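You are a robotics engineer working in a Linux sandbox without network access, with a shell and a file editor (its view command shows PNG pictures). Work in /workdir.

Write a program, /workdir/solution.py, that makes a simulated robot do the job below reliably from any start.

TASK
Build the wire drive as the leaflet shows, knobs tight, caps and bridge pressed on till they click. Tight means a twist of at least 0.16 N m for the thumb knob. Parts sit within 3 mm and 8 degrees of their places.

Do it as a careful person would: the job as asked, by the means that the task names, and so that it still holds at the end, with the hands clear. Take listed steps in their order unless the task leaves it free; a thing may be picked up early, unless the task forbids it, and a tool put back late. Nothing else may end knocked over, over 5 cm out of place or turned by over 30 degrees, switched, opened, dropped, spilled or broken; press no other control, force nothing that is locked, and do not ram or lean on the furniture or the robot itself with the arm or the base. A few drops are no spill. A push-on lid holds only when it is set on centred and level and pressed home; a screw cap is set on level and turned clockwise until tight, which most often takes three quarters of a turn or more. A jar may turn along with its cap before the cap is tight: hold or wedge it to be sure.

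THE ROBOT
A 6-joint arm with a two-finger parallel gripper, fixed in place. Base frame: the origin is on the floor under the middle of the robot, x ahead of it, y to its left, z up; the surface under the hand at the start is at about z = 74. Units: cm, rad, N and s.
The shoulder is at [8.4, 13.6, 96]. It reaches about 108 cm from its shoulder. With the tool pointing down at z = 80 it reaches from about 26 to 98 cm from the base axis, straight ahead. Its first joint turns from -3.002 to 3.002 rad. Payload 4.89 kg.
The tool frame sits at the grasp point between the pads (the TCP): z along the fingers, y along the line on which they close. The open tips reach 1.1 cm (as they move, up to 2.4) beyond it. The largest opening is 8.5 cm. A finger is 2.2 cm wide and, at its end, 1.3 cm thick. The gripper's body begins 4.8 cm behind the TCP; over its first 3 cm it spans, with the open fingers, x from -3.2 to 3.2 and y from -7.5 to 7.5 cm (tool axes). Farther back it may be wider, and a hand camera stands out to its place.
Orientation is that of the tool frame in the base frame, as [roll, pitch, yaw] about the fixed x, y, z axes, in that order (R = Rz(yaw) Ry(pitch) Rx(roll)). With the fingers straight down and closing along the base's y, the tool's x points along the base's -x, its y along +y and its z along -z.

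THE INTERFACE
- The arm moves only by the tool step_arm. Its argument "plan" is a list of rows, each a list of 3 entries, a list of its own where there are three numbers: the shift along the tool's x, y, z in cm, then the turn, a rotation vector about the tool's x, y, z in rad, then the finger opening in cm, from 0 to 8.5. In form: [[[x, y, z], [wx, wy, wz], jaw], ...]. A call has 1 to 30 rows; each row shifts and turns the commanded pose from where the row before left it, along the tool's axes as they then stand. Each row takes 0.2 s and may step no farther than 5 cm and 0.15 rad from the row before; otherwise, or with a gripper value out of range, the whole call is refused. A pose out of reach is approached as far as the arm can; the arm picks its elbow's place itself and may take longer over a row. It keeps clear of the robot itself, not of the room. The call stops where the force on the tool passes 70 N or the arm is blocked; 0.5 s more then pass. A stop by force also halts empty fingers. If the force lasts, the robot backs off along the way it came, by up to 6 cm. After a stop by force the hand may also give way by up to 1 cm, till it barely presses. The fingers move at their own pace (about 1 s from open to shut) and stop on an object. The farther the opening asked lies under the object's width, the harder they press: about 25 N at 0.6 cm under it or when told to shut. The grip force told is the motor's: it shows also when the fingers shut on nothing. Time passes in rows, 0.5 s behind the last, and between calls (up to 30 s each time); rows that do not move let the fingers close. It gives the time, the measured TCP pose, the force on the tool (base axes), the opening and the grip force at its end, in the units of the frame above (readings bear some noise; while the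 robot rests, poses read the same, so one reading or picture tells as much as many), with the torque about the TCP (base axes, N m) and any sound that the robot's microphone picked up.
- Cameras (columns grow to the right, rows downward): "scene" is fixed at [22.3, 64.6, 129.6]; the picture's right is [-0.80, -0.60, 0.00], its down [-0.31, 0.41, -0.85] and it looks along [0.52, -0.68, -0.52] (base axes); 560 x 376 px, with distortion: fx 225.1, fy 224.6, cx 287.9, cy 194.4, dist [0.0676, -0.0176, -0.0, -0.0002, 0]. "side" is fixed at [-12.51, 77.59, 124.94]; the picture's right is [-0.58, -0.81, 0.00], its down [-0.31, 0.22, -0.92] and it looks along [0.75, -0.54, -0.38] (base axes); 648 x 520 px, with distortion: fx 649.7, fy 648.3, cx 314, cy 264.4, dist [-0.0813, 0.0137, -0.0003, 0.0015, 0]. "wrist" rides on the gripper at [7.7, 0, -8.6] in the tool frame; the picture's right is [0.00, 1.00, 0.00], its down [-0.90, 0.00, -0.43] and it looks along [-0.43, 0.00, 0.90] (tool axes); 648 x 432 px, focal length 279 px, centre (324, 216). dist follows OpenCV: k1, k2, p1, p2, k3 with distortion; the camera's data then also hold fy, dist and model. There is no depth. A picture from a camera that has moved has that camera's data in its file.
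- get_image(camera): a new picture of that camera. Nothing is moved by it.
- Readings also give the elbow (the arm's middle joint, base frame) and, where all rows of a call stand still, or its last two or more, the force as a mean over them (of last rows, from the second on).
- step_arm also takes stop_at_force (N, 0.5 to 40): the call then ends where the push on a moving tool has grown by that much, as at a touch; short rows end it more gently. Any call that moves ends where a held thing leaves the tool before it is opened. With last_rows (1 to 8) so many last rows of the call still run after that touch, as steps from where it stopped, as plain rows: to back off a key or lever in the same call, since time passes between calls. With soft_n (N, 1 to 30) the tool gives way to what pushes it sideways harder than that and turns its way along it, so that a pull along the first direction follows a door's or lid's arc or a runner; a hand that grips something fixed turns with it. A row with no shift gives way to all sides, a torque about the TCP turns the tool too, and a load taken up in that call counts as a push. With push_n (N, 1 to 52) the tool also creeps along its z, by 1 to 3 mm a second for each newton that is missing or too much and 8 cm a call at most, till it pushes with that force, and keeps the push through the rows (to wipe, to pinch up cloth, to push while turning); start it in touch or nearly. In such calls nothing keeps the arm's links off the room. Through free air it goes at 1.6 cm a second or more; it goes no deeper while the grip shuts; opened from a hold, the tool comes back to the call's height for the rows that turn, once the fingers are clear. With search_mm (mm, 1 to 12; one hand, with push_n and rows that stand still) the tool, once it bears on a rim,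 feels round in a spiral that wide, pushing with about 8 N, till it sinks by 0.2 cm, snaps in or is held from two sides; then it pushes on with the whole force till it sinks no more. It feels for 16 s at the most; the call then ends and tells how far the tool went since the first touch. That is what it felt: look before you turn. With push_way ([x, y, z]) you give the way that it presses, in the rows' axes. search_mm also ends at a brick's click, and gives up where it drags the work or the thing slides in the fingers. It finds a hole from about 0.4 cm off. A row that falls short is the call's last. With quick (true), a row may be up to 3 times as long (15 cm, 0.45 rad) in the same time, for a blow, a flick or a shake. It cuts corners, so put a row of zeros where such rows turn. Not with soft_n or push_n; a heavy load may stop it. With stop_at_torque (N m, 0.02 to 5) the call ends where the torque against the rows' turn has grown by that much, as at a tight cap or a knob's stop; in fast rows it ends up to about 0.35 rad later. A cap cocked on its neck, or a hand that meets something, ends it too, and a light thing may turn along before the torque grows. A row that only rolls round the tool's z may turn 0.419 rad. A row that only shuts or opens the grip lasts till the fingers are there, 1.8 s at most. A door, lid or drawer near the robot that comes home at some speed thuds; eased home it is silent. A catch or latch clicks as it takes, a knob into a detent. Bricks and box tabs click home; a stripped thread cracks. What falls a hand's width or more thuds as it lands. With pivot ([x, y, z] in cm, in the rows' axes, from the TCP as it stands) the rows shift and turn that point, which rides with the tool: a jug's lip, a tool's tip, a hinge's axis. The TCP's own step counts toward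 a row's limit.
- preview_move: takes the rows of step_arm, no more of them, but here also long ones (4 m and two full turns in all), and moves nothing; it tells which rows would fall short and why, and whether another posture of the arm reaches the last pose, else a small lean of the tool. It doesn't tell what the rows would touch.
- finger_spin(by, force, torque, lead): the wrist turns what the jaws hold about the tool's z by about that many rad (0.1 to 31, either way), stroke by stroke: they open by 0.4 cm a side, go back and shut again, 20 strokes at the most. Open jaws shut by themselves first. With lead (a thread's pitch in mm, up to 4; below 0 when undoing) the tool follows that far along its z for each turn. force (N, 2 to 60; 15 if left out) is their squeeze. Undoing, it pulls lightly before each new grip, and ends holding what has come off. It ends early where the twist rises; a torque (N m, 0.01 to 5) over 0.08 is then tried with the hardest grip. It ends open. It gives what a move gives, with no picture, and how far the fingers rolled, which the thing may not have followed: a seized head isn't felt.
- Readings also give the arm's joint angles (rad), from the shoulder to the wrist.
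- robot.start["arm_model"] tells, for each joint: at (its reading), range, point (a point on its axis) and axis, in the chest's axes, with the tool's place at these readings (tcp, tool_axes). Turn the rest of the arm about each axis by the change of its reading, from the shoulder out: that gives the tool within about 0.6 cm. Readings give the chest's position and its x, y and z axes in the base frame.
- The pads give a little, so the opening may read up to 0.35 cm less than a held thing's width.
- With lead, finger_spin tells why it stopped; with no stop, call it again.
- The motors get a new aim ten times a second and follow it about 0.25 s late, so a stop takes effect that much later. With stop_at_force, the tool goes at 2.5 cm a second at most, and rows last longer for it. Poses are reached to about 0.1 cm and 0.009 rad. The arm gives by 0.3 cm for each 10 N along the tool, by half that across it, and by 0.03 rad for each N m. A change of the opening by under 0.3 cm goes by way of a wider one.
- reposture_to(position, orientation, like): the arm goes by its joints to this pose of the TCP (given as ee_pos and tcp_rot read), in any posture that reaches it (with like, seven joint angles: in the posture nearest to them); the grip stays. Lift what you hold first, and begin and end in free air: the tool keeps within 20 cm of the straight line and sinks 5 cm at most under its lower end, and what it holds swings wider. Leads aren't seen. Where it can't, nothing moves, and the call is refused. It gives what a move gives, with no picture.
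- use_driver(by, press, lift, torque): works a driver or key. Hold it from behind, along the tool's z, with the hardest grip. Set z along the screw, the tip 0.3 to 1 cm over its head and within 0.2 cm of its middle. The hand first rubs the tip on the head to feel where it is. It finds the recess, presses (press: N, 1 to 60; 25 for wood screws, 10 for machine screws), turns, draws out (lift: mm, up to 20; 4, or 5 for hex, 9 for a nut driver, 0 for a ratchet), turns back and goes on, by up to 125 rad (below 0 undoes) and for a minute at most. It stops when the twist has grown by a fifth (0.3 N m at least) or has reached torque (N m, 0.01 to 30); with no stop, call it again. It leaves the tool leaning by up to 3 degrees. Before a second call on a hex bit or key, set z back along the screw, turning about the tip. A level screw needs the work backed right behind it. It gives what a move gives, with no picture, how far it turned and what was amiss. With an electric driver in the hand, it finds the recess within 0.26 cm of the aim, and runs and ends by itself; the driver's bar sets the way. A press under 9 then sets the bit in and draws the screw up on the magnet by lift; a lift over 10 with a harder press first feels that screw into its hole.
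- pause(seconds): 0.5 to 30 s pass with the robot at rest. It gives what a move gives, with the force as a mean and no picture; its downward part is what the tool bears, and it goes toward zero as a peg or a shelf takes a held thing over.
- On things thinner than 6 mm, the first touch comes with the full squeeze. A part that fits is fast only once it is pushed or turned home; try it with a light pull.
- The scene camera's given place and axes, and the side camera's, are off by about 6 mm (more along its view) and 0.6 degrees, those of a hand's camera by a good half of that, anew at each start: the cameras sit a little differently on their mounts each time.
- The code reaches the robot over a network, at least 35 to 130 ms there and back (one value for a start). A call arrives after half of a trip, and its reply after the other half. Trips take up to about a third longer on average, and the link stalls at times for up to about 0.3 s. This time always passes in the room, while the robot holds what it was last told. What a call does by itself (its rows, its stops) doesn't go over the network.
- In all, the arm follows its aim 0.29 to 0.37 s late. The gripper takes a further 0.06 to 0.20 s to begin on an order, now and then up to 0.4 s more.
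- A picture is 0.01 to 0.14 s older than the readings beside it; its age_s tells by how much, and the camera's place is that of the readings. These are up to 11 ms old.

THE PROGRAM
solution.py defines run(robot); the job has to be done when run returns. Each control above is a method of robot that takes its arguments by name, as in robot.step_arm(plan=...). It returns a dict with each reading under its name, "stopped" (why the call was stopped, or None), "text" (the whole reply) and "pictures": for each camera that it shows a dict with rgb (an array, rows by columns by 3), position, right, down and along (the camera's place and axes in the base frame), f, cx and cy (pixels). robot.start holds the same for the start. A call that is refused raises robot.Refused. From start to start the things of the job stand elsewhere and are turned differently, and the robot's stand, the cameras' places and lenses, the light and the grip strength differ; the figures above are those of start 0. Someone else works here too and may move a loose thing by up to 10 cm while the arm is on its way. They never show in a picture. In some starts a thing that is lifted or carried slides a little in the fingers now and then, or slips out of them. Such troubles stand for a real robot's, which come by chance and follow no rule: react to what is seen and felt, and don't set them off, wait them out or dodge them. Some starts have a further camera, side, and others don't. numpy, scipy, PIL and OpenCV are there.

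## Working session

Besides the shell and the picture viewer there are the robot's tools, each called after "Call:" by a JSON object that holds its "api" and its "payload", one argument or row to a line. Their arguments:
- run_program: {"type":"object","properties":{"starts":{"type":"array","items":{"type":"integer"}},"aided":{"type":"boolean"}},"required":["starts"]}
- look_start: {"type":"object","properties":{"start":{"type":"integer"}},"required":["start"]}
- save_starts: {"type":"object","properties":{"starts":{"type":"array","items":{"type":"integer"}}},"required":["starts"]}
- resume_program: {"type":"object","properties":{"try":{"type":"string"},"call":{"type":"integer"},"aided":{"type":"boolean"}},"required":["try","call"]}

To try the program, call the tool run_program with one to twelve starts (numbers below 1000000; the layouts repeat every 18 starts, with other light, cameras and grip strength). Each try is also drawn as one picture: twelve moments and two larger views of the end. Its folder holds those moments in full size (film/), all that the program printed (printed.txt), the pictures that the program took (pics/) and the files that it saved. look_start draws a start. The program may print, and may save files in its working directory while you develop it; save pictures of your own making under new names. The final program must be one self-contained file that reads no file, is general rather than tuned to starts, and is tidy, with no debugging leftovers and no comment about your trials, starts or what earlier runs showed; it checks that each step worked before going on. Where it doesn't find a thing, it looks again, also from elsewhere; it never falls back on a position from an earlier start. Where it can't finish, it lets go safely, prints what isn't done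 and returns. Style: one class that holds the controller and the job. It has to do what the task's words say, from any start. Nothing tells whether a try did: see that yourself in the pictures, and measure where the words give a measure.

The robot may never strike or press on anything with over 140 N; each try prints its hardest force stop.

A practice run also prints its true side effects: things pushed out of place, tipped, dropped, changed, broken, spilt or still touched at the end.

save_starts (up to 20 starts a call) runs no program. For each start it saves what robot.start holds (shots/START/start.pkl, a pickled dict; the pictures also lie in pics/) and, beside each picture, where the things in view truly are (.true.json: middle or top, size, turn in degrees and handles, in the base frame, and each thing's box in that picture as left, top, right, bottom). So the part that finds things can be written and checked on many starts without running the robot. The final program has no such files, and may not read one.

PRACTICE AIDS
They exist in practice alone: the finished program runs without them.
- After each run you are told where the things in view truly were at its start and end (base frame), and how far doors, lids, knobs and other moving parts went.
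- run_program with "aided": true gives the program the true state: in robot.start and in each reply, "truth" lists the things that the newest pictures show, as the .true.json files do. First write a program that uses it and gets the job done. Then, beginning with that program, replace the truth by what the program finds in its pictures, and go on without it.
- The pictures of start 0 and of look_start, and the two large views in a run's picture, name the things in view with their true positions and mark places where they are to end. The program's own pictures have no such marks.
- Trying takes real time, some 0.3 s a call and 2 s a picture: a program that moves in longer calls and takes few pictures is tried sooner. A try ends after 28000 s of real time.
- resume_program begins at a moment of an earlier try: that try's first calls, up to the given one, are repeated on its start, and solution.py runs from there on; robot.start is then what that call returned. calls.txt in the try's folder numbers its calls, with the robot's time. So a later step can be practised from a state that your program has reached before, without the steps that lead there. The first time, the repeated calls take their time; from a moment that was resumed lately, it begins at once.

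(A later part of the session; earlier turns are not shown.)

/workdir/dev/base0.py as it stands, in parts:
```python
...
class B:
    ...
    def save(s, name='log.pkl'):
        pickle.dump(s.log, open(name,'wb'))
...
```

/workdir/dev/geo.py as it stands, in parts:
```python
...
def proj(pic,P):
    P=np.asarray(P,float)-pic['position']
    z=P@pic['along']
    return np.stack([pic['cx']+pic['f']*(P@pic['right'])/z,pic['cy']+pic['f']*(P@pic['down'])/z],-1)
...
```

View /workdir/a.png

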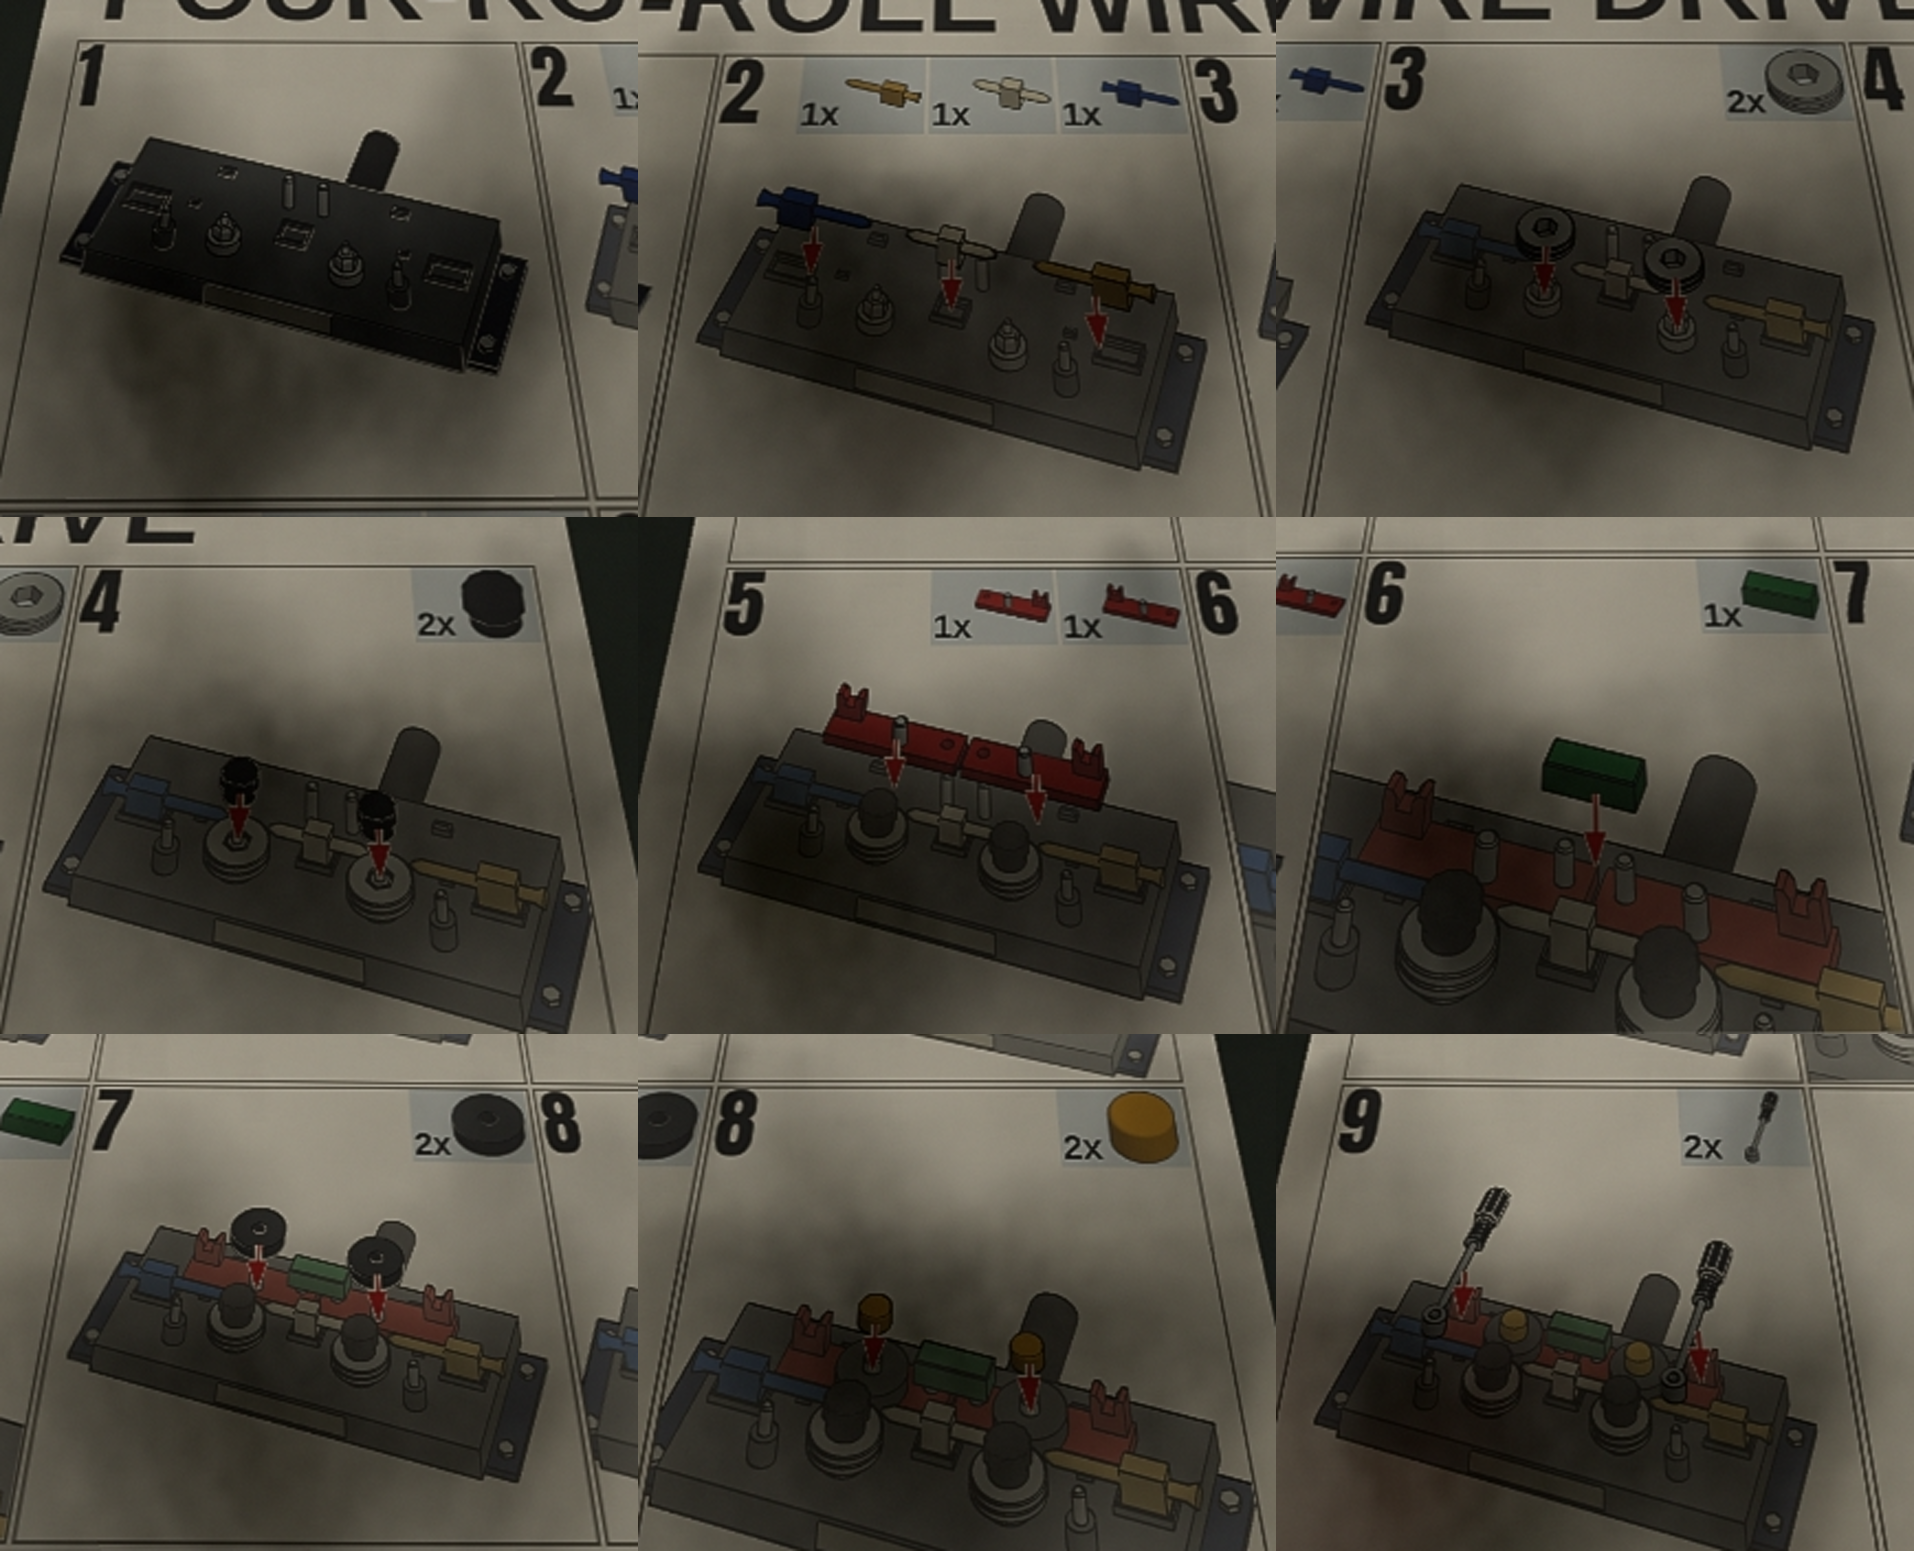

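View /workdir/b.png

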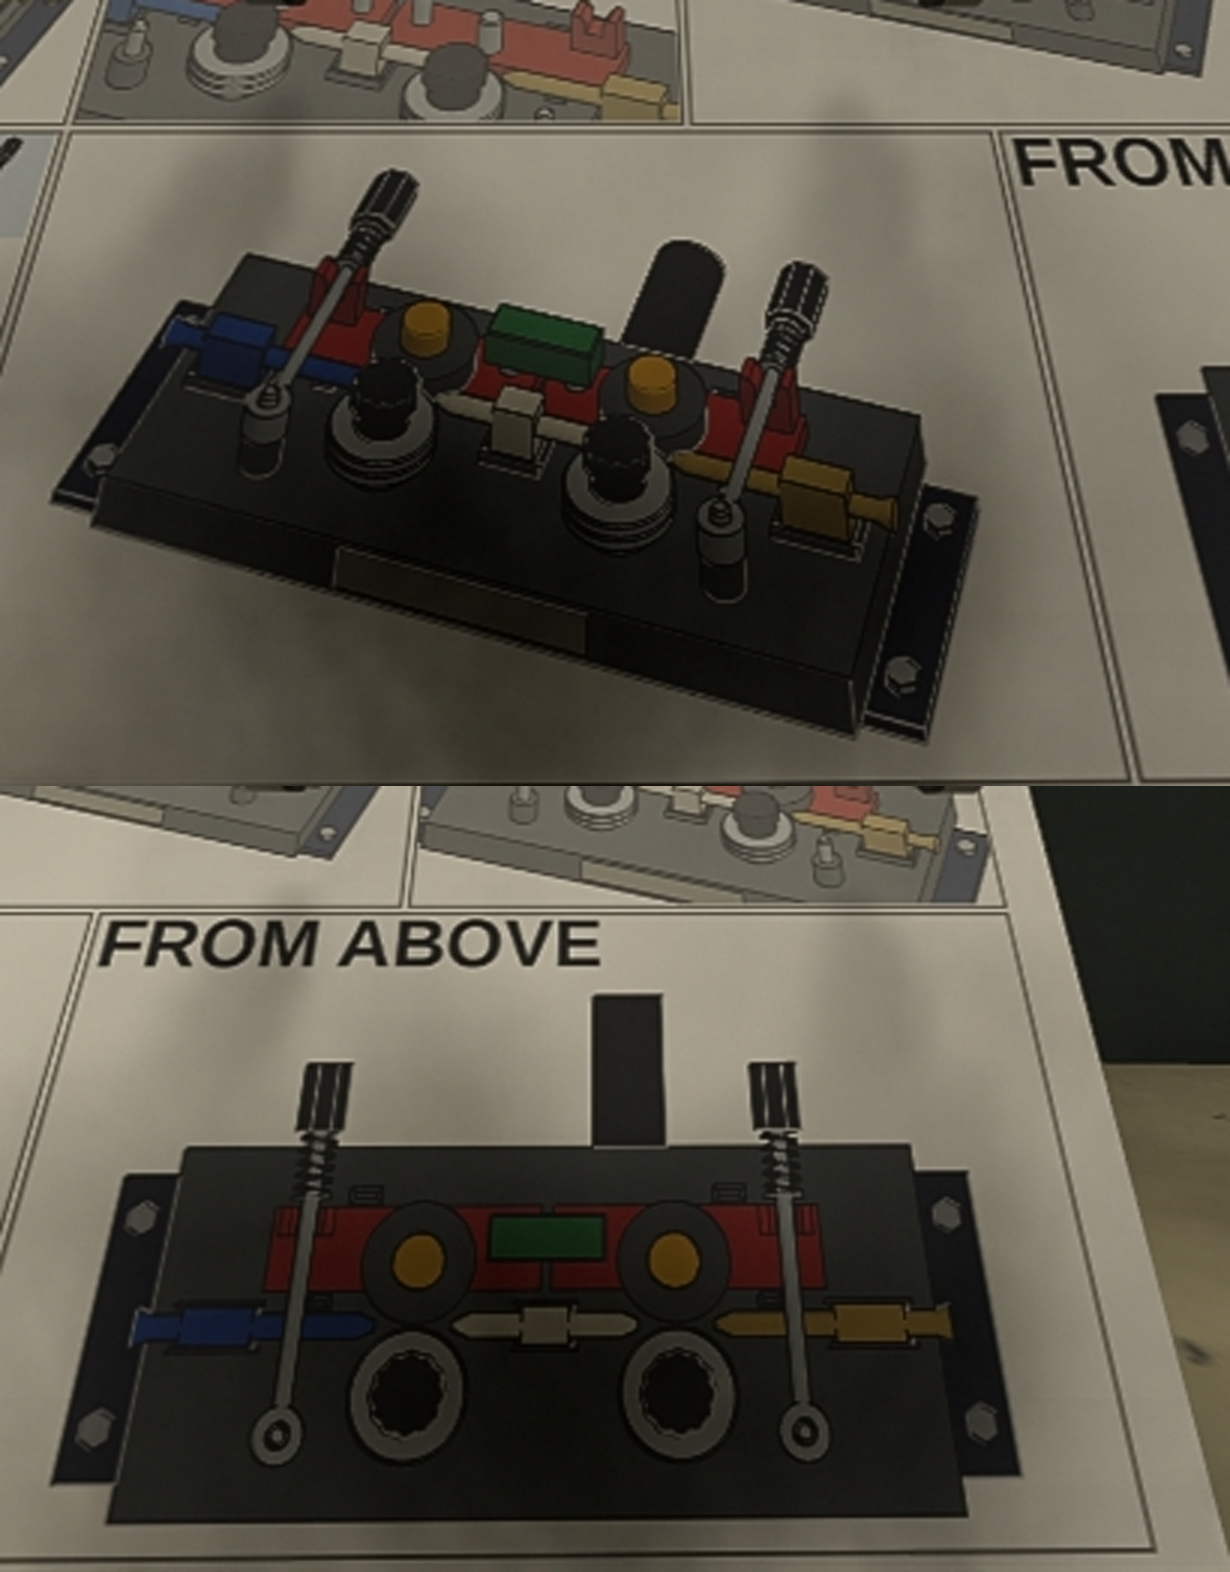

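```bash
cd /workdir; sed -n 17,34p runs/004_start18/printed.txt | cut -c1-220;  python3 - <<'E'
import cv2, numpy as np, pickle
L=pickle.load(open('runs/004_start18/log.pkl','rb'))
ims=[cv2.rotate(l['pic']['rgb'][:,:,::-1],cv2.ROTATE_180) for l in L]
cv2.imwrite('a.png',np.vstack([np.hstack([ims[k] for k in r]) for r in [(11,12,13),(14,15,16),(19,20,21)]]))
E
```

```text
go [67.73 26.   85.72] -> [67.57 25.81 85.85] err [-0.16 -0.19  0.13] [ 0.0056 -0.002  -0.0016] None t 27.5 [0.5, 0.3, -0.7] []
go [64.39 17.87 85.72] -> [64.64 17.72 85.62] err [ 0.25 -0.15 -0.1 ] [ 0.0041 -0.0033 -0.0024] None t 30.1 [-0.6, 0.4, -0.6] []
go [64.39 29.87 85.72] -> [64.29 30.1  85.55] err [-0.1   0.23 -0.17] [-0.0037  0.0042  0.0046] None t 31.6 [0.2, 0.7, -0.2] []
go [58.65 16.53 85.72] -> [58.84 16.31 85.62] err [ 0.19 -0.22 -0.1 ] [ 0.0055 -0.0037 -0.0024] None t 34.2 [0.1, -0.3, 1.1] []
go [58.65 28.53 85.72] -> [58.77 28.5  85.84] err [ 0.12 -0.03  0.12] [-0.009   0.0029 -0.0034] None t 35.6 [0.2, 0.0, -0.9] []
go [64.39  8.13 85.72] -> [60.35 22.34 85.83] err [-4.04 14.21  0.11] [-0.0045 -0.0116 -1.8596] None t 37.8 [-0.3, -0.1, 0.0] []
go [64.39 20.13 85.72] -> [60.32 22.46 85.82] err [-4.07  2.33  0.1 ] [-0.0045 -0.0116 -1.8596] None t 38.8 [-1.2, -0.1, -0.6] []
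go [62 19 95] -> [60.31 22.56 85.8 ] err [-1.69  3.56 -9.2 ] [ 0.0037 -0.0161 -3.0596] None t 39.8 [0.1, 0.2, -0.2] []
go [59.05 12.   86.83] -> [60.31 22.58 85.8 ] err [ 1.26 10.58 -1.03] [ 0.9067  0.0141 -2.9113] None t 40.8 [-0.8, 0.1, 0.2] []
go [59.05 26.   86.83] -> [60.27 22.76 85.82] err [ 1.22 -3.24 -1.01] [ 0.9041  0.0051 -2.9003] None t 41.8 [0.2, 0.1, 0.1] []
go [62 19 95] -> [60.23 22.87 85.9 ] err [-1.77  3.87 -9.1 ] [ 0.0067 -0.0417 -3.0414] None t 42.8 [0.3, -0.5, -0.6] []
go [60.23 22.87 90.  ] -> [60.26 22.84 90.03] err [ 0.03 -0.03  0.03] [ 0.0002 -0.002   0.    ] None t 43.8 [0.5, -0.6, -0.2] []
go [78.59 58.52 90.  ] -> [77.43 55.78 89.77] err [-1.16 -2.74 -0.23] [-0.0007  0.0025  0.1554] None t 47.9 [-1.0, 0.3, 0.1] []
go [78.59 58.52 83.5 ] -> [77.48 56.27 88.54] err [-1.11 -2.25  5.04] [-0.0006 -0.0041  0.1294] None t 48.9 [0.1, 0.7, -0.8] []
go [74.4 53.7 84.3] -> [74.34 53.47 84.3 ] err [-0.06 -0.23  0.  ] [-0.0012  0.0032  0.0004] None t 50.2 [0.1, 0.5, -0.7] []
go [74.34 53.47 90.  ] -> [74.39 53.52 90.31] err [0.05 0.05 0.31] [-0.0007 -0.0008  0.    ] None t 51.5 [0.0, 0.4, -0.5] []
go [63.2  46.01 90.  ] -> [63.14 46.26 89.8 ] err [-0.06  0.25 -0.2 ] [ 0.005  -0.0036  0.0002] None t 55.8 [-0.5, 0.5, 0.0] []
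go [63.2  46.01 83.5 ] -> [63.35 46.1  83.6 ] err [0.15 0.09 0.1 ] [-0.005   0.0016  0.0002] None t 57.0 [0.2, 0.2, -0.5] []
```

View /workdir/a.png

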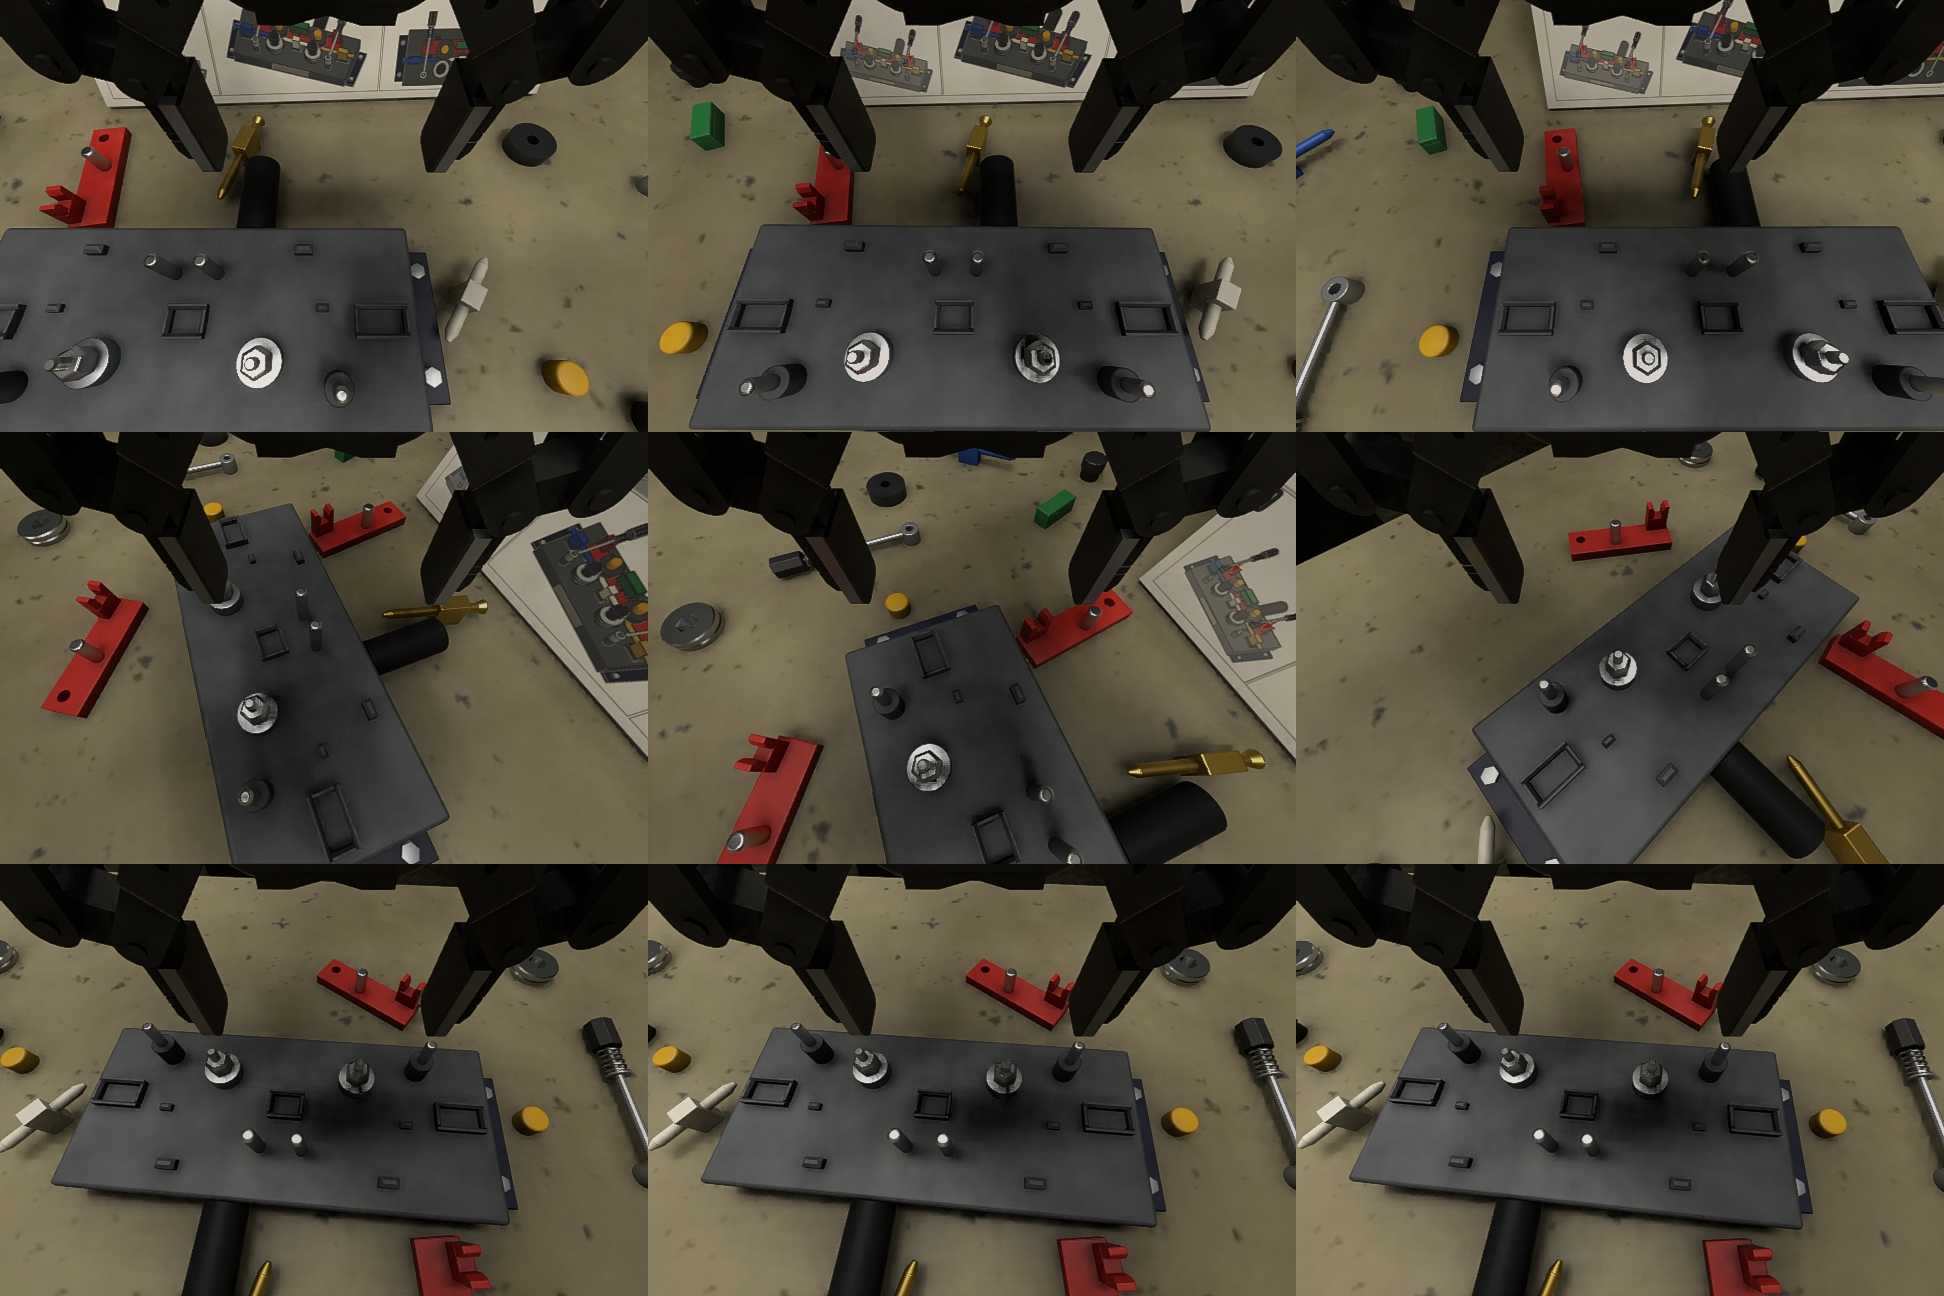

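```bash
cd /workdir; python3 - <<'E'
import cv2, numpy as np, pickle,sys
sys.path.insert(0,'dev'); from geo import *
L=pickle.load(open('runs/004_start18/log.pkl','rb'))
out=[]
for l in L[22:]:
    c=np.array([float(x) for x in l['tag'].split('[')[1][:-1].split()])
    u,v=proj(l['pic'],c); u=int(u);v=int(v)
    im=cv2.copyMakeBorder(l['pic']['rgb'][:,:,::-1],200,200,200,200,0)
    w=125 if '45.1' in l['tag'] else 95
    im=cv2.rotate(im[v+200-w*2//3:v+200+w*2//3,u+200-w:u+200+w],cv2.ROTATE_180)
    out.append(cv2.resize(im,(480,320),interpolation=cv2.INTER_CUBIC))
cv2.imwrite('a.png',np.vstack([np.hstack(out[r*4:r*4+4]) for r in range(5)]))
E
```

```text
(no output)
```

View /workdir/a.png

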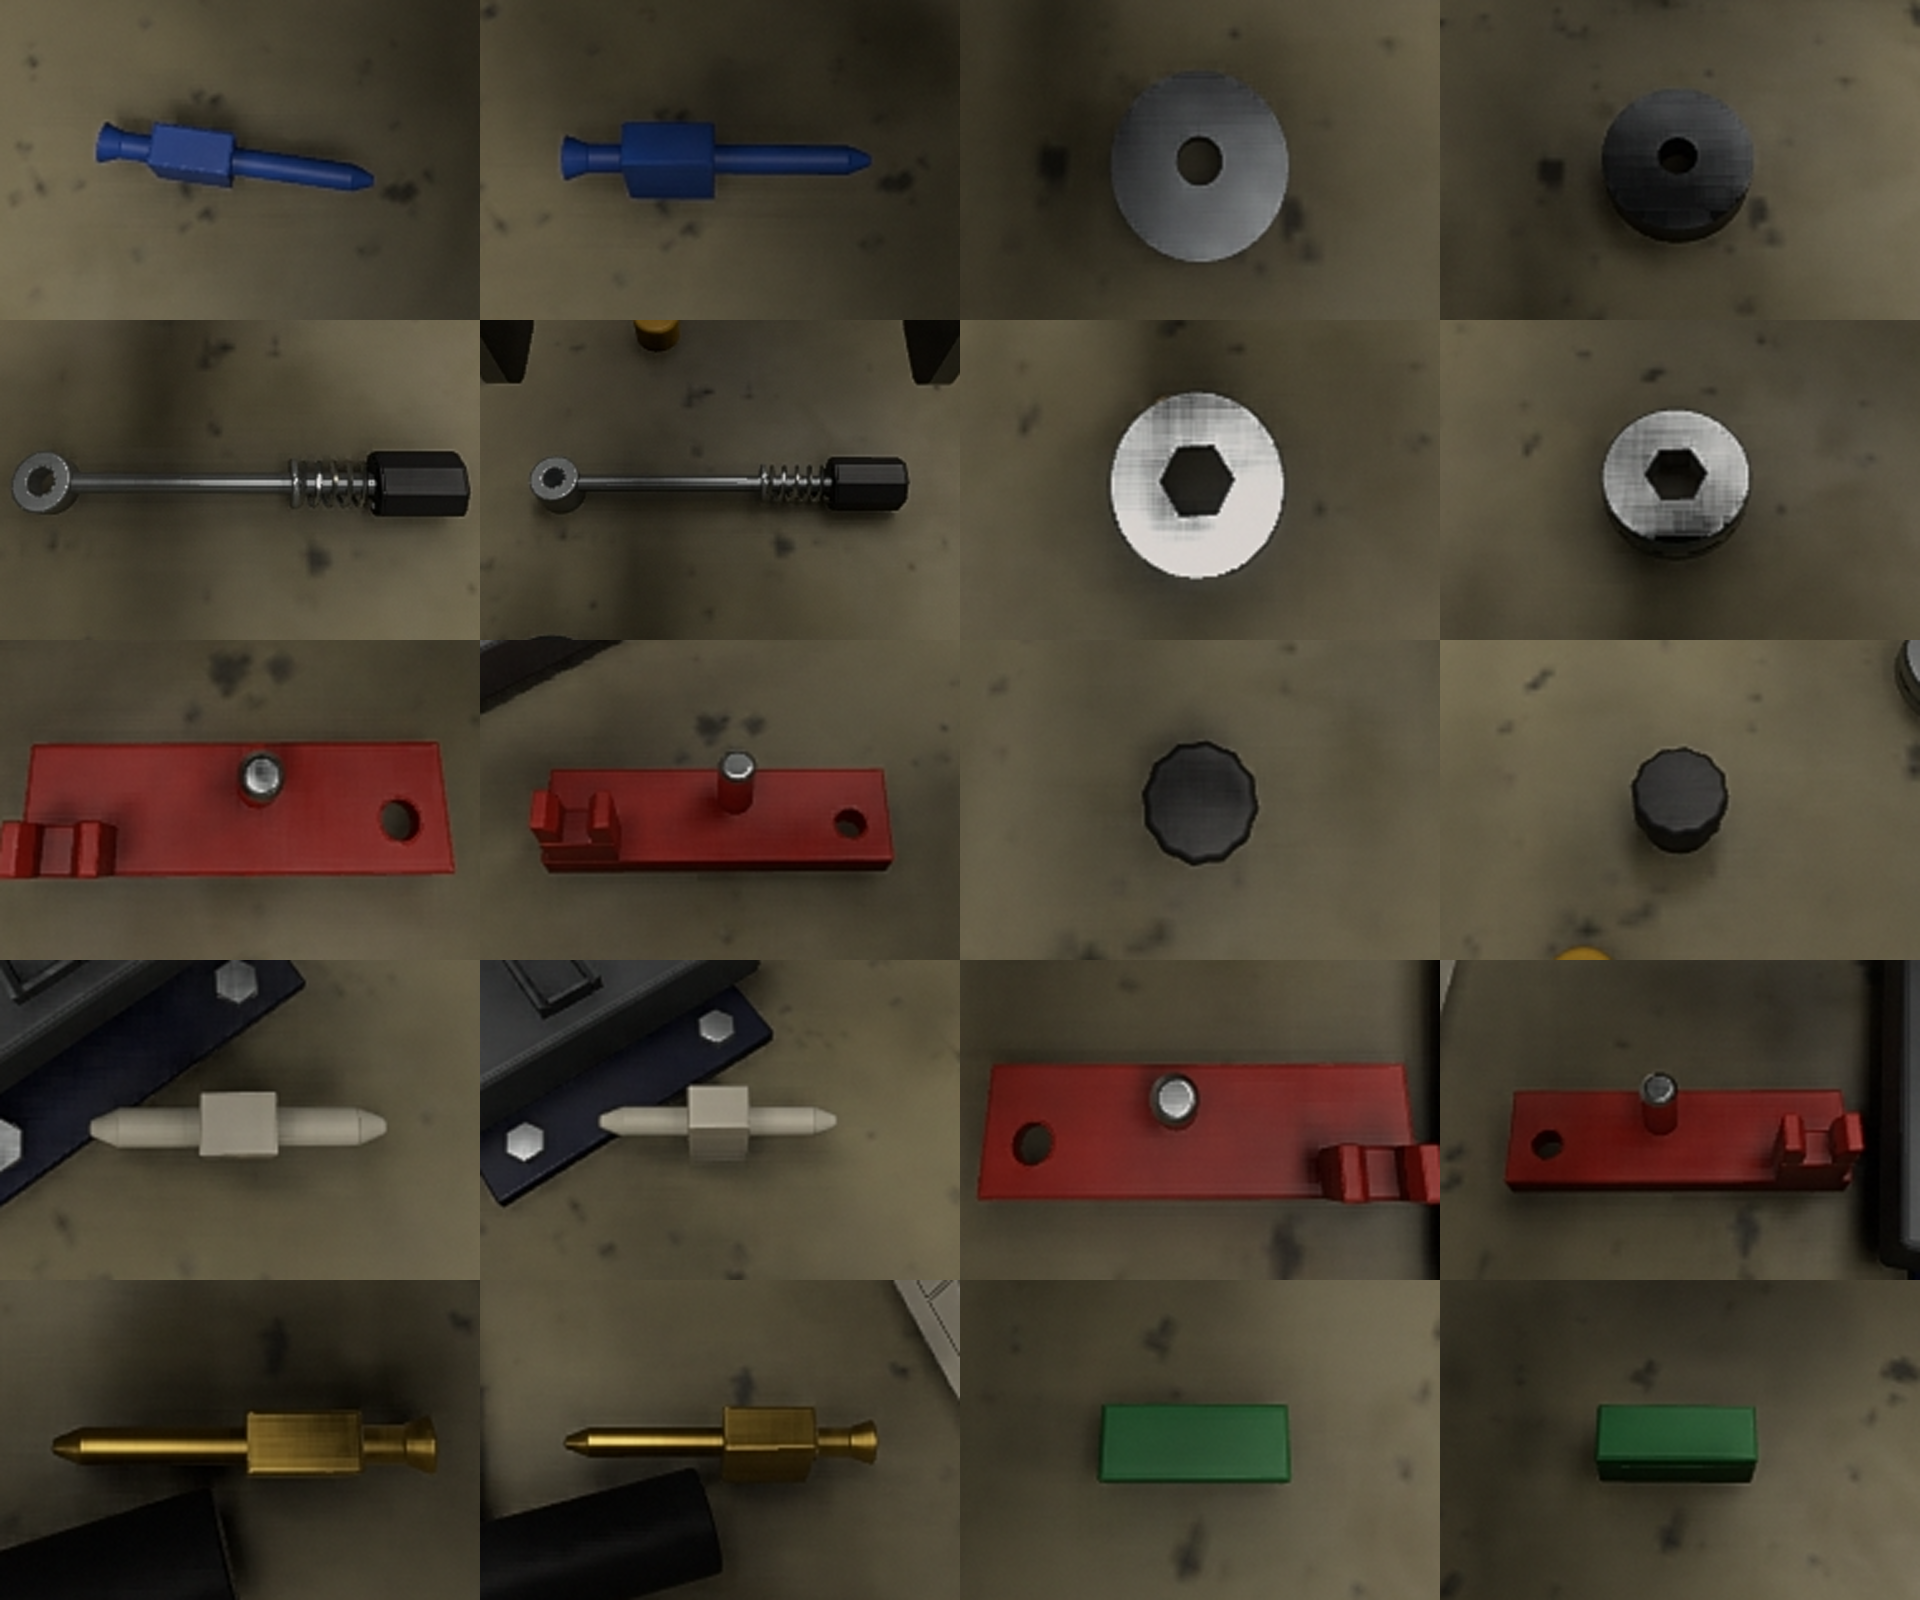

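```bash
cd /workdir; cat > dev/cal0.py <<'E'
import sys,pickle,numpy as np,cv2,time
sys.path.insert(0,'/workdir/dev')
from scipy.spatial.transform import Rotation as Rot
from scipy.optimize import least_squares
def axes(pic):
    A=np.array([pic['right'],pic['down'],pic['along']]).T
    U,_,Vt=np.linalg.svd(A); return U@Vt
def cam(pic,x):
    A=axes(pic); return pic['position']+A@x[:3], A@Rot.from_rotvec(x[3:6]).as_matrix()
def proj(pic,x,P,f=None):
    c,A=cam(pic,x); q=(P-c)@A
    return np.array([pic['cx'],pic['cy']])+(f or pic['f'])*q[...,:2]/q[...,2:]
def back(pic,x,uv,z,f=None):
    c,A=cam(pic,x); d=np.concatenate([(uv-[pic['cx'],pic['cy']])/(f or pic['f']),np.ones(uv.shape[:-1]+(1,))],-1)@A.T
    return c+d*((z-c[2])/d[...,2:])
def tablemask(rgb):
    f=cv2.GaussianBlur(rgb.astype(np.float32),(0,0),1.5)+1
    ch=np.stack([np.log(f[...,0]/f[...,1]),np.log(f[...,2]/f[...,1])],-1)
    med=np.median(ch[:240].reshape(-1,2),0); L=np.median(f[:240,:,1])
    m=(np.abs(ch[...,0]-med[0])<0.12)&(np.abs(ch[...,1]-med[1])<0.16)&(f[...,1]>0.3*L)
    m=cv2.morphologyEx(m.astype(np.uint8),cv2.MORPH_CLOSE,np.ones((5,5),np.uint8))
    return m
RES=0.07
def ortho(pic,x,z):
    gx=np.arange(30,100,RES);gy=np.arange(-40,75,RES)
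    P=np.stack(list(np.meshgrid(gx,gy))+[np.full((len(gy),len(gx)),z)],-1)
    c,A=cam(pic,x); q=(P-c)@A
    uv=(np.array([pic['cx'],pic['cy']])+pic['f']*q[...,:2]/np.maximum(q[...,2:],1e-3)).astype(np.float32)
    g=np.log(cv2.cvtColor(pic['rgb'],cv2.COLOR_RGB2GRAY).astype(np.float32)+5)
    im=cv2.remap(g,uv[...,0],uv[...,1],cv2.INTER_CUBIC)
    tm=tablemask(pic['rgb']); tm[255:]=0
    m=cv2.remap(tm,uv[...,0],uv[...,1],cv2.INTER_NEAREST)*(np.linalg.norm(q,axis=-1)<45)*(P[...,0]<80)
    im=cv2.GaussianBlur(im,(0,0),1.5)-cv2.GaussianBlur(im,(0,0),6)
    return im,cv2.erode(m.astype(np.uint8),np.ones((27,27),np.uint8))
if __name__=='__main__':
    L=pickle.load(open(sys.argv[1],'rb'))
    pics=[l['pic'] for l in L]
    x=np.zeros(6);z=74.
    for it in range(2):
        O=[ortho(p,x,z) for p in pics]
        M=[]
        S=14 if it==0 else 5
        for i in range(len(pics)):
            im,m=O[i]
            pts=cv2.goodFeaturesToTrack(im,150,0.02,15,mask=m,blockSize=9)
            if pts is None: continue
            for j in range(i+1,len(pics)):
                for u,v in pts[:,0].astype(int):
                    if not O[j][1][v,u] or min(u,v)<30 or u>im.shape[1]-30 or v>im.shape[0]-30: continue
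                    r=cv2.matchTemplate(O[j][0][v-10-S:v+11+S,u-10-S:u+11+S],im[v-10:v+11,u-10:u+11],cv2.TM_CCOEFF_NORMED)
                    _,s,_,(a,b)=cv2.minMaxLoc(r)
                    if s<0.9 or min(a,b)<1 or max(a,b)>2*S-1: continue
                    da=(r[b,a-1]-r[b,a+1])/(2*(r[b,a-1]+r[b,a+1]-2*s)); db=(r[b-1,a]-r[b+1,a])/(2*(r[b-1,a]+r[b+1,a]-2*s))
                    P=np.array([30+u*RES,-40+v*RES,z]);Q=P+[(a+da-S)*RES,(b+db-S)*RES,0]
                    M.append((i,j,*proj(pics[i],x,P),*proj(pics[j],x,Q)))
        M=np.array(M); I=M[:,0].astype(int);J=M[:,1].astype(int)
        def res(p,per=None):
            a=np.zeros((len(M),3));b=a.copy()
            for k in range(len(pics)):
                xk=p[:6] if per is None else p[:6]+per[k]
                a[I==k]=back(pics[k],xk,M[I==k,2:4],p[6],278.7+p[7]); b[J==k]=back(pics[k],xk,M[J==k,4:6],p[6],278.7+p[7])
            return (a-b)[:,:2].ravel()
        s=least_squares(lambda p:res(np.r_[p,0]),np.r_[x,z],loss='soft_l1',f_scale=0.02)
        x=s.x[:6];z=s.x[6]
        print(len(M),s.x.round(4),np.median(np.abs(s.fun)),np.percentile(np.abs(s.fun),90))
        s2=least_squares(res,np.r_[x,z,0],loss='soft_l1',f_scale=0.02)
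        print(' with f',s2.x.round(4),np.median(np.abs(s2.fun)))
    r=s.fun.reshape(-1,2)
    for k in range(len(pics)):
        e=np.r_[r[I==k],-r[J==k]]
        if len(e): print(k,L[k]['tag'],len(e),np.median(e,0).round(3),e.std(0).round(3))
    np.save(sys.argv[1][:-4]+'_cal.npy',s.x)
E
time python3 dev/cal0.py runs/004_start18/log.pkl
```

```text
708 [ 1.00400e-01  1.36600e-01  5.92000e-02 -1.80000e-03 -5.00000e-03
 -2.60000e-03  7.39203e+01] 0.016424246796269415 0.04309449323157111
 with f [ 1.00000e-01  1.43000e-01  6.39000e-02 -1.60000e-03 -5.00000e-03
 -2.60000e-03  7.39282e+01 -1.65200e-01] 0.01635450263779603
717 [ 1.00400e-01  1.35600e-01  5.73000e-02 -1.90000e-03 -5.00000e-03
 -2.60000e-03  7.39208e+01] 0.01546307796084534 0.0402290502014811
 with f [ 1.00300e-01  1.37000e-01  5.90000e-02 -1.80000e-03 -5.00000e-03
 -2.60000e-03  7.39223e+01 -4.24000e-02] 0.015474041727201848
14 base1.2_-6 37 [-0.006  0.011] [0.014 0.018]
15 base1.2_6 23 [-0.005  0.002] [0.019 0.016]
16 base2.4_-6 33 [-0.009  0.001] [0.02  0.022]
17 base2.4_6 90 [0.007 0.008] [0.022 0.018]
18 base-1.2_-6 70 [-0.013  0.002] [0.026 0.04 ]
19 base-1.2_6 71 [ 0.009 -0.004] [0.021 0.026]
20 baseT_-7 78 [ 0.005 -0.021] [0.02  0.026]
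21 baseT_7 78 [-0.002  0.019] [0.026 0.046]
22 part[74.4 53.7 75.3] 31 [0.024 0.008] [0.016 0.018]
23 partO[74.4 53.7 75.3] 63 [-0.022 -0.004] [0.02 0.02]
24 part[63.2 52.4 74.6] 69 [-0.001 -0.013] [0.023 0.016]
25 partO[63.2 52.4 74.6] 32 [-0.009 -0.004] [0.028 0.017]
26 part[58.  45.1 74.9] 120 [-0.013  0.   ] [0.022 0.019]
27 partO[58.  45.1 74.9] 77 [ 0.018 -0.   ] [0.022 0.018]
28 part[44.7 41.6 74.6] 49 [ 0.008 -0.015] [0.019 0.019]
29 partO[44.7 41.6 74.6] 64 [0.009 0.008] [0.025 0.02 ]
30 part[49.1 25.4 75.7] 43 [0.004 0.016] [0.018 0.018]
31 partO[49.1 25.4 75.7] 69 [-0.007  0.005] [0.016 0.021]
32 part[56.3 -7.5 75. ] 23 [ 0.011 -0.006] [0.024 0.016]
33 partO[56.3 -7.5 75. ] 47 [-0.016  0.008] [0.047 0.056]
34 part[63.3  2.7 75.3] 26 [-0.008 -0.006] [0.018 0.023]
35 partO[63.3  2.7 75.3] 59 [ 0.019 -0.013] [0.044 0.052]
37 partO[73.4 30.6 75.7] 43 [-0.003 -0.027] [0.028 0.02 ]
40 part[78.2 43.1 74.8] 54 [-0.01  -0.004] [0.03  0.023]
41 partO[78.2 43.1 74.8] 85 [0.008 0.013] [0.024 0.018]
real	0m31.102s
user	0m28.654s
sys	0m5.424s
```

```bash
cd /workdir; cat > dev/base1.py <<'E'
import numpy as np, cv2, pickle, os, sys, time
from scipy.spatial.transform import Rotation as Rot
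np.set_printoptions(suppress=True, linewidth=200)
DOWN = np.diag([-1.0, 1.0, -1.0])
def Rv(v): return Rot.from_rotvec(v).as_matrix()
def Rz(a): return Rv([0,0,a])
def ori(yaw, lean=(0,0)): return Rv([lean[0],lean[1],0]) @ Rz(yaw) @ DOWN

class B:
    def __init__(s, robot):
        s.r = robot; s.take(robot.start); s.jaw = 8.5; s.log=[]; s.mv=[]
        s.cp=s.p.copy(); s.cR=s.R.copy(); s.yaw=0.; s.lean=np.zeros(2)
    def take(s, d):
        s.d = d
        if 'ee_pos' in d:
            s.p = np.array(d['ee_pos'], float); s.R = Rot.from_euler('xyz', d['tcp_rot']).as_matrix()
        return d
    def go(s, p, yaw=None, lean=None, jaw=None, step=4.5, hold=0, **k):
        p=np.array(p,float)
        if yaw is None: yaw=s.yaw
        lean = s.lean if lean is None else np.array(lean,float)
        if jaw is not None: s.jaw = jaw
        n=int(max(1,np.ceil(np.linalg.norm(p-s.cp)/step),np.ceil((abs(yaw-s.yaw)+np.linalg.norm(lean-s.lean)+0.02)/0.14)))
        rows=[];p0=s.cp.copy()
        for i in range(1,n+1):
            t=i/n; pi=p0+(p-p0)*t; Ri=ori(s.yaw+(yaw-s.yaw)*t,s.lean+(lean-s.lean)*t)
            rows.append([(s.cR.T@(pi-s.cp)).tolist(),Rot.from_matrix(s.cR.T@Ri).as_rotvec().tolist(),s.jaw]); s.cp=pi;s.cR=Ri
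        s.yaw=yaw;s.lean=lean
        rows+= [[[0,0,0],[0,0,0],s.jaw]]*hold
        for i in range(0, len(rows), 30):
            s.take(s.r.step_arm(plan=rows[i:i+30], **k))
        print('go', np.round(p,2), 'err', np.round(s.p-p,2), np.round(Rot.from_matrix(s.R @ s.cR.T).as_rotvec(),3), s.d['stopped'], 't', s.d['time'], s.d['ft_force'], s.d['width'], s.d['joint angles'])
        s.mv.append(dict(cp=s.cp.copy(),cR=s.cR.copy(),p=s.p.copy(),R=s.R.copy(),q=s.d['joint angles']))
        return s.d
    def snap(s, cam='wrist', tag=''):
        d = s.r.get_image(camera=cam)
        pic = d['pictures'][cam]
        s.log.append(dict(tag=tag, cam=cam, pic=pic, p=s.p.copy(), R=s.R.copy(), width=s.d.get('width')))
        return pic
    def save(s, name='log.pkl'):
        pickle.dump(s.log, open(name,'wb')); pickle.dump(s.mv, open('mv.pkl','wb'))
    def look(s, target, dist, yaw, lean=(0,0), px=(324,150)):
        R=ori(yaw,lean)
        ray = np.array([-0.4308,0,0.9025]) + np.array([0,1,0])*(px[0]-324)/278.7 + np.array([-0.9025,0,-0.4308])*(px[1]-216)/278.7
        ray /= np.linalg.norm(ray)
        s.go(np.array(target,float) - R @ (np.array([7.7,0,-8.6]) + ray*dist), yaw, lean)
E
cat dev/base1.py > solution.py; cat >> solution.py <<'E'
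def run(robot):
    b = B(robot)
    T=np.array([48,2,74.])
    for yaw,lean in [(0,(0,0)),(0,(0,-0.5)),(0,(0.5,0)),(0,(-0.5,0)),(1.4,(0,0)),(1.4,(0.4,0)),(2.6,(0,0)),(2.6,(0,0.4)),(-1.4,(0,0)),(-1.4,(-0.4,0)),(-2.6,(0,0))]:
        b.look(T,24,yaw,lean); b.snap(tag='cal')
    b.go([55,10,95],0,(0,0))
    c = np.array([62.5,19,77.5])
    for dy in (-8,0,8):
        b.look(c+[-1,dy,1], 17, 0,(0,-0.7), (324,190)); b.snap(tag=f'baseT_{dy}')
    b.go([62,19,95],0,(0,0))
    for dy in (-8.2,-4.2,0,4.2,8.2):
        b.look(c+[-1,dy,0], 16, 0,(0,0), (324,130)); b.snap(tag=f'base_{dy}')
    b.go([62,19,95],0,(0,0))
    b.look(c+[0,-6,1], 17, 1.57,(0.6,0), (324,190)); b.snap(tag=f'baseS')
    b.go([62,19,95],0,(0,0))
    b.look(c+[0,6,1], 17, -1.57,(-0.6,0), (324,190)); b.snap(tag=f'baseS')
    b.go([55,19,95],0,(0,0))
    for c,yaw in [([49.1,25.4,75.7],-0.576),([44.7,41.6,74.6],0),([58,45.1,74.9],-1.57),([60.6,37.6,74.6],0),([74.4,53.7,75.3],0.855),([78.2,43.1,74.8],-1.2),([70.7,-20.9,74.9],-0.33),([56.3,-7.5,75],0),([63.3,2.7,75.3],0.96)]:
        b.go([b.cp[0],b.cp[1],92]); b.go([c[0],c[1],92],yaw,(0,0))
        lean=Rz(yaw)@[0,-0.65,0]
        b.look(c,17,yaw,lean[:2],(324,215)); b.snap(tag=f'side{c}')
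    b.go([b.cp[0],b.cp[1],92]); b.go([50,0,85],0,(0,0))
    for w in (8.5,6,4.5,3,2,1.2,0):
        b.go(b.cp,jaw=w,hold=3); b.snap(tag=f'jaw{w}')
    b.save()
    rng=np.random.default_rng(0)
    for i in range(12): b.go(np.array([50,0,85])+rng.normal(size=3)*[1,1,1])
    for i in range(12): b.go(np.array([50,0,85])+rng.normal(size=3)*0.1)
    for w in (0,1.5,3,4.5,8.5):
        b.go([48,2,78],jaw=w,hold=3)
        b.go([48,2,73],step=0.2,stop_at_force=3); print(b.d['text'])
        b.take(robot.pause(seconds=0.5)); print(b.p,b.d['ft_force'])
        p=b.p.copy()
        b.take(robot.step_arm(plan=[[[0,0,-2],[0,0,0],w]])); print('up2',b.p-p,b.p,b.d['tcp_rot'])
        b.cp[2]=b.p[2]
    b.save()
E
```

```text
(no output)
```

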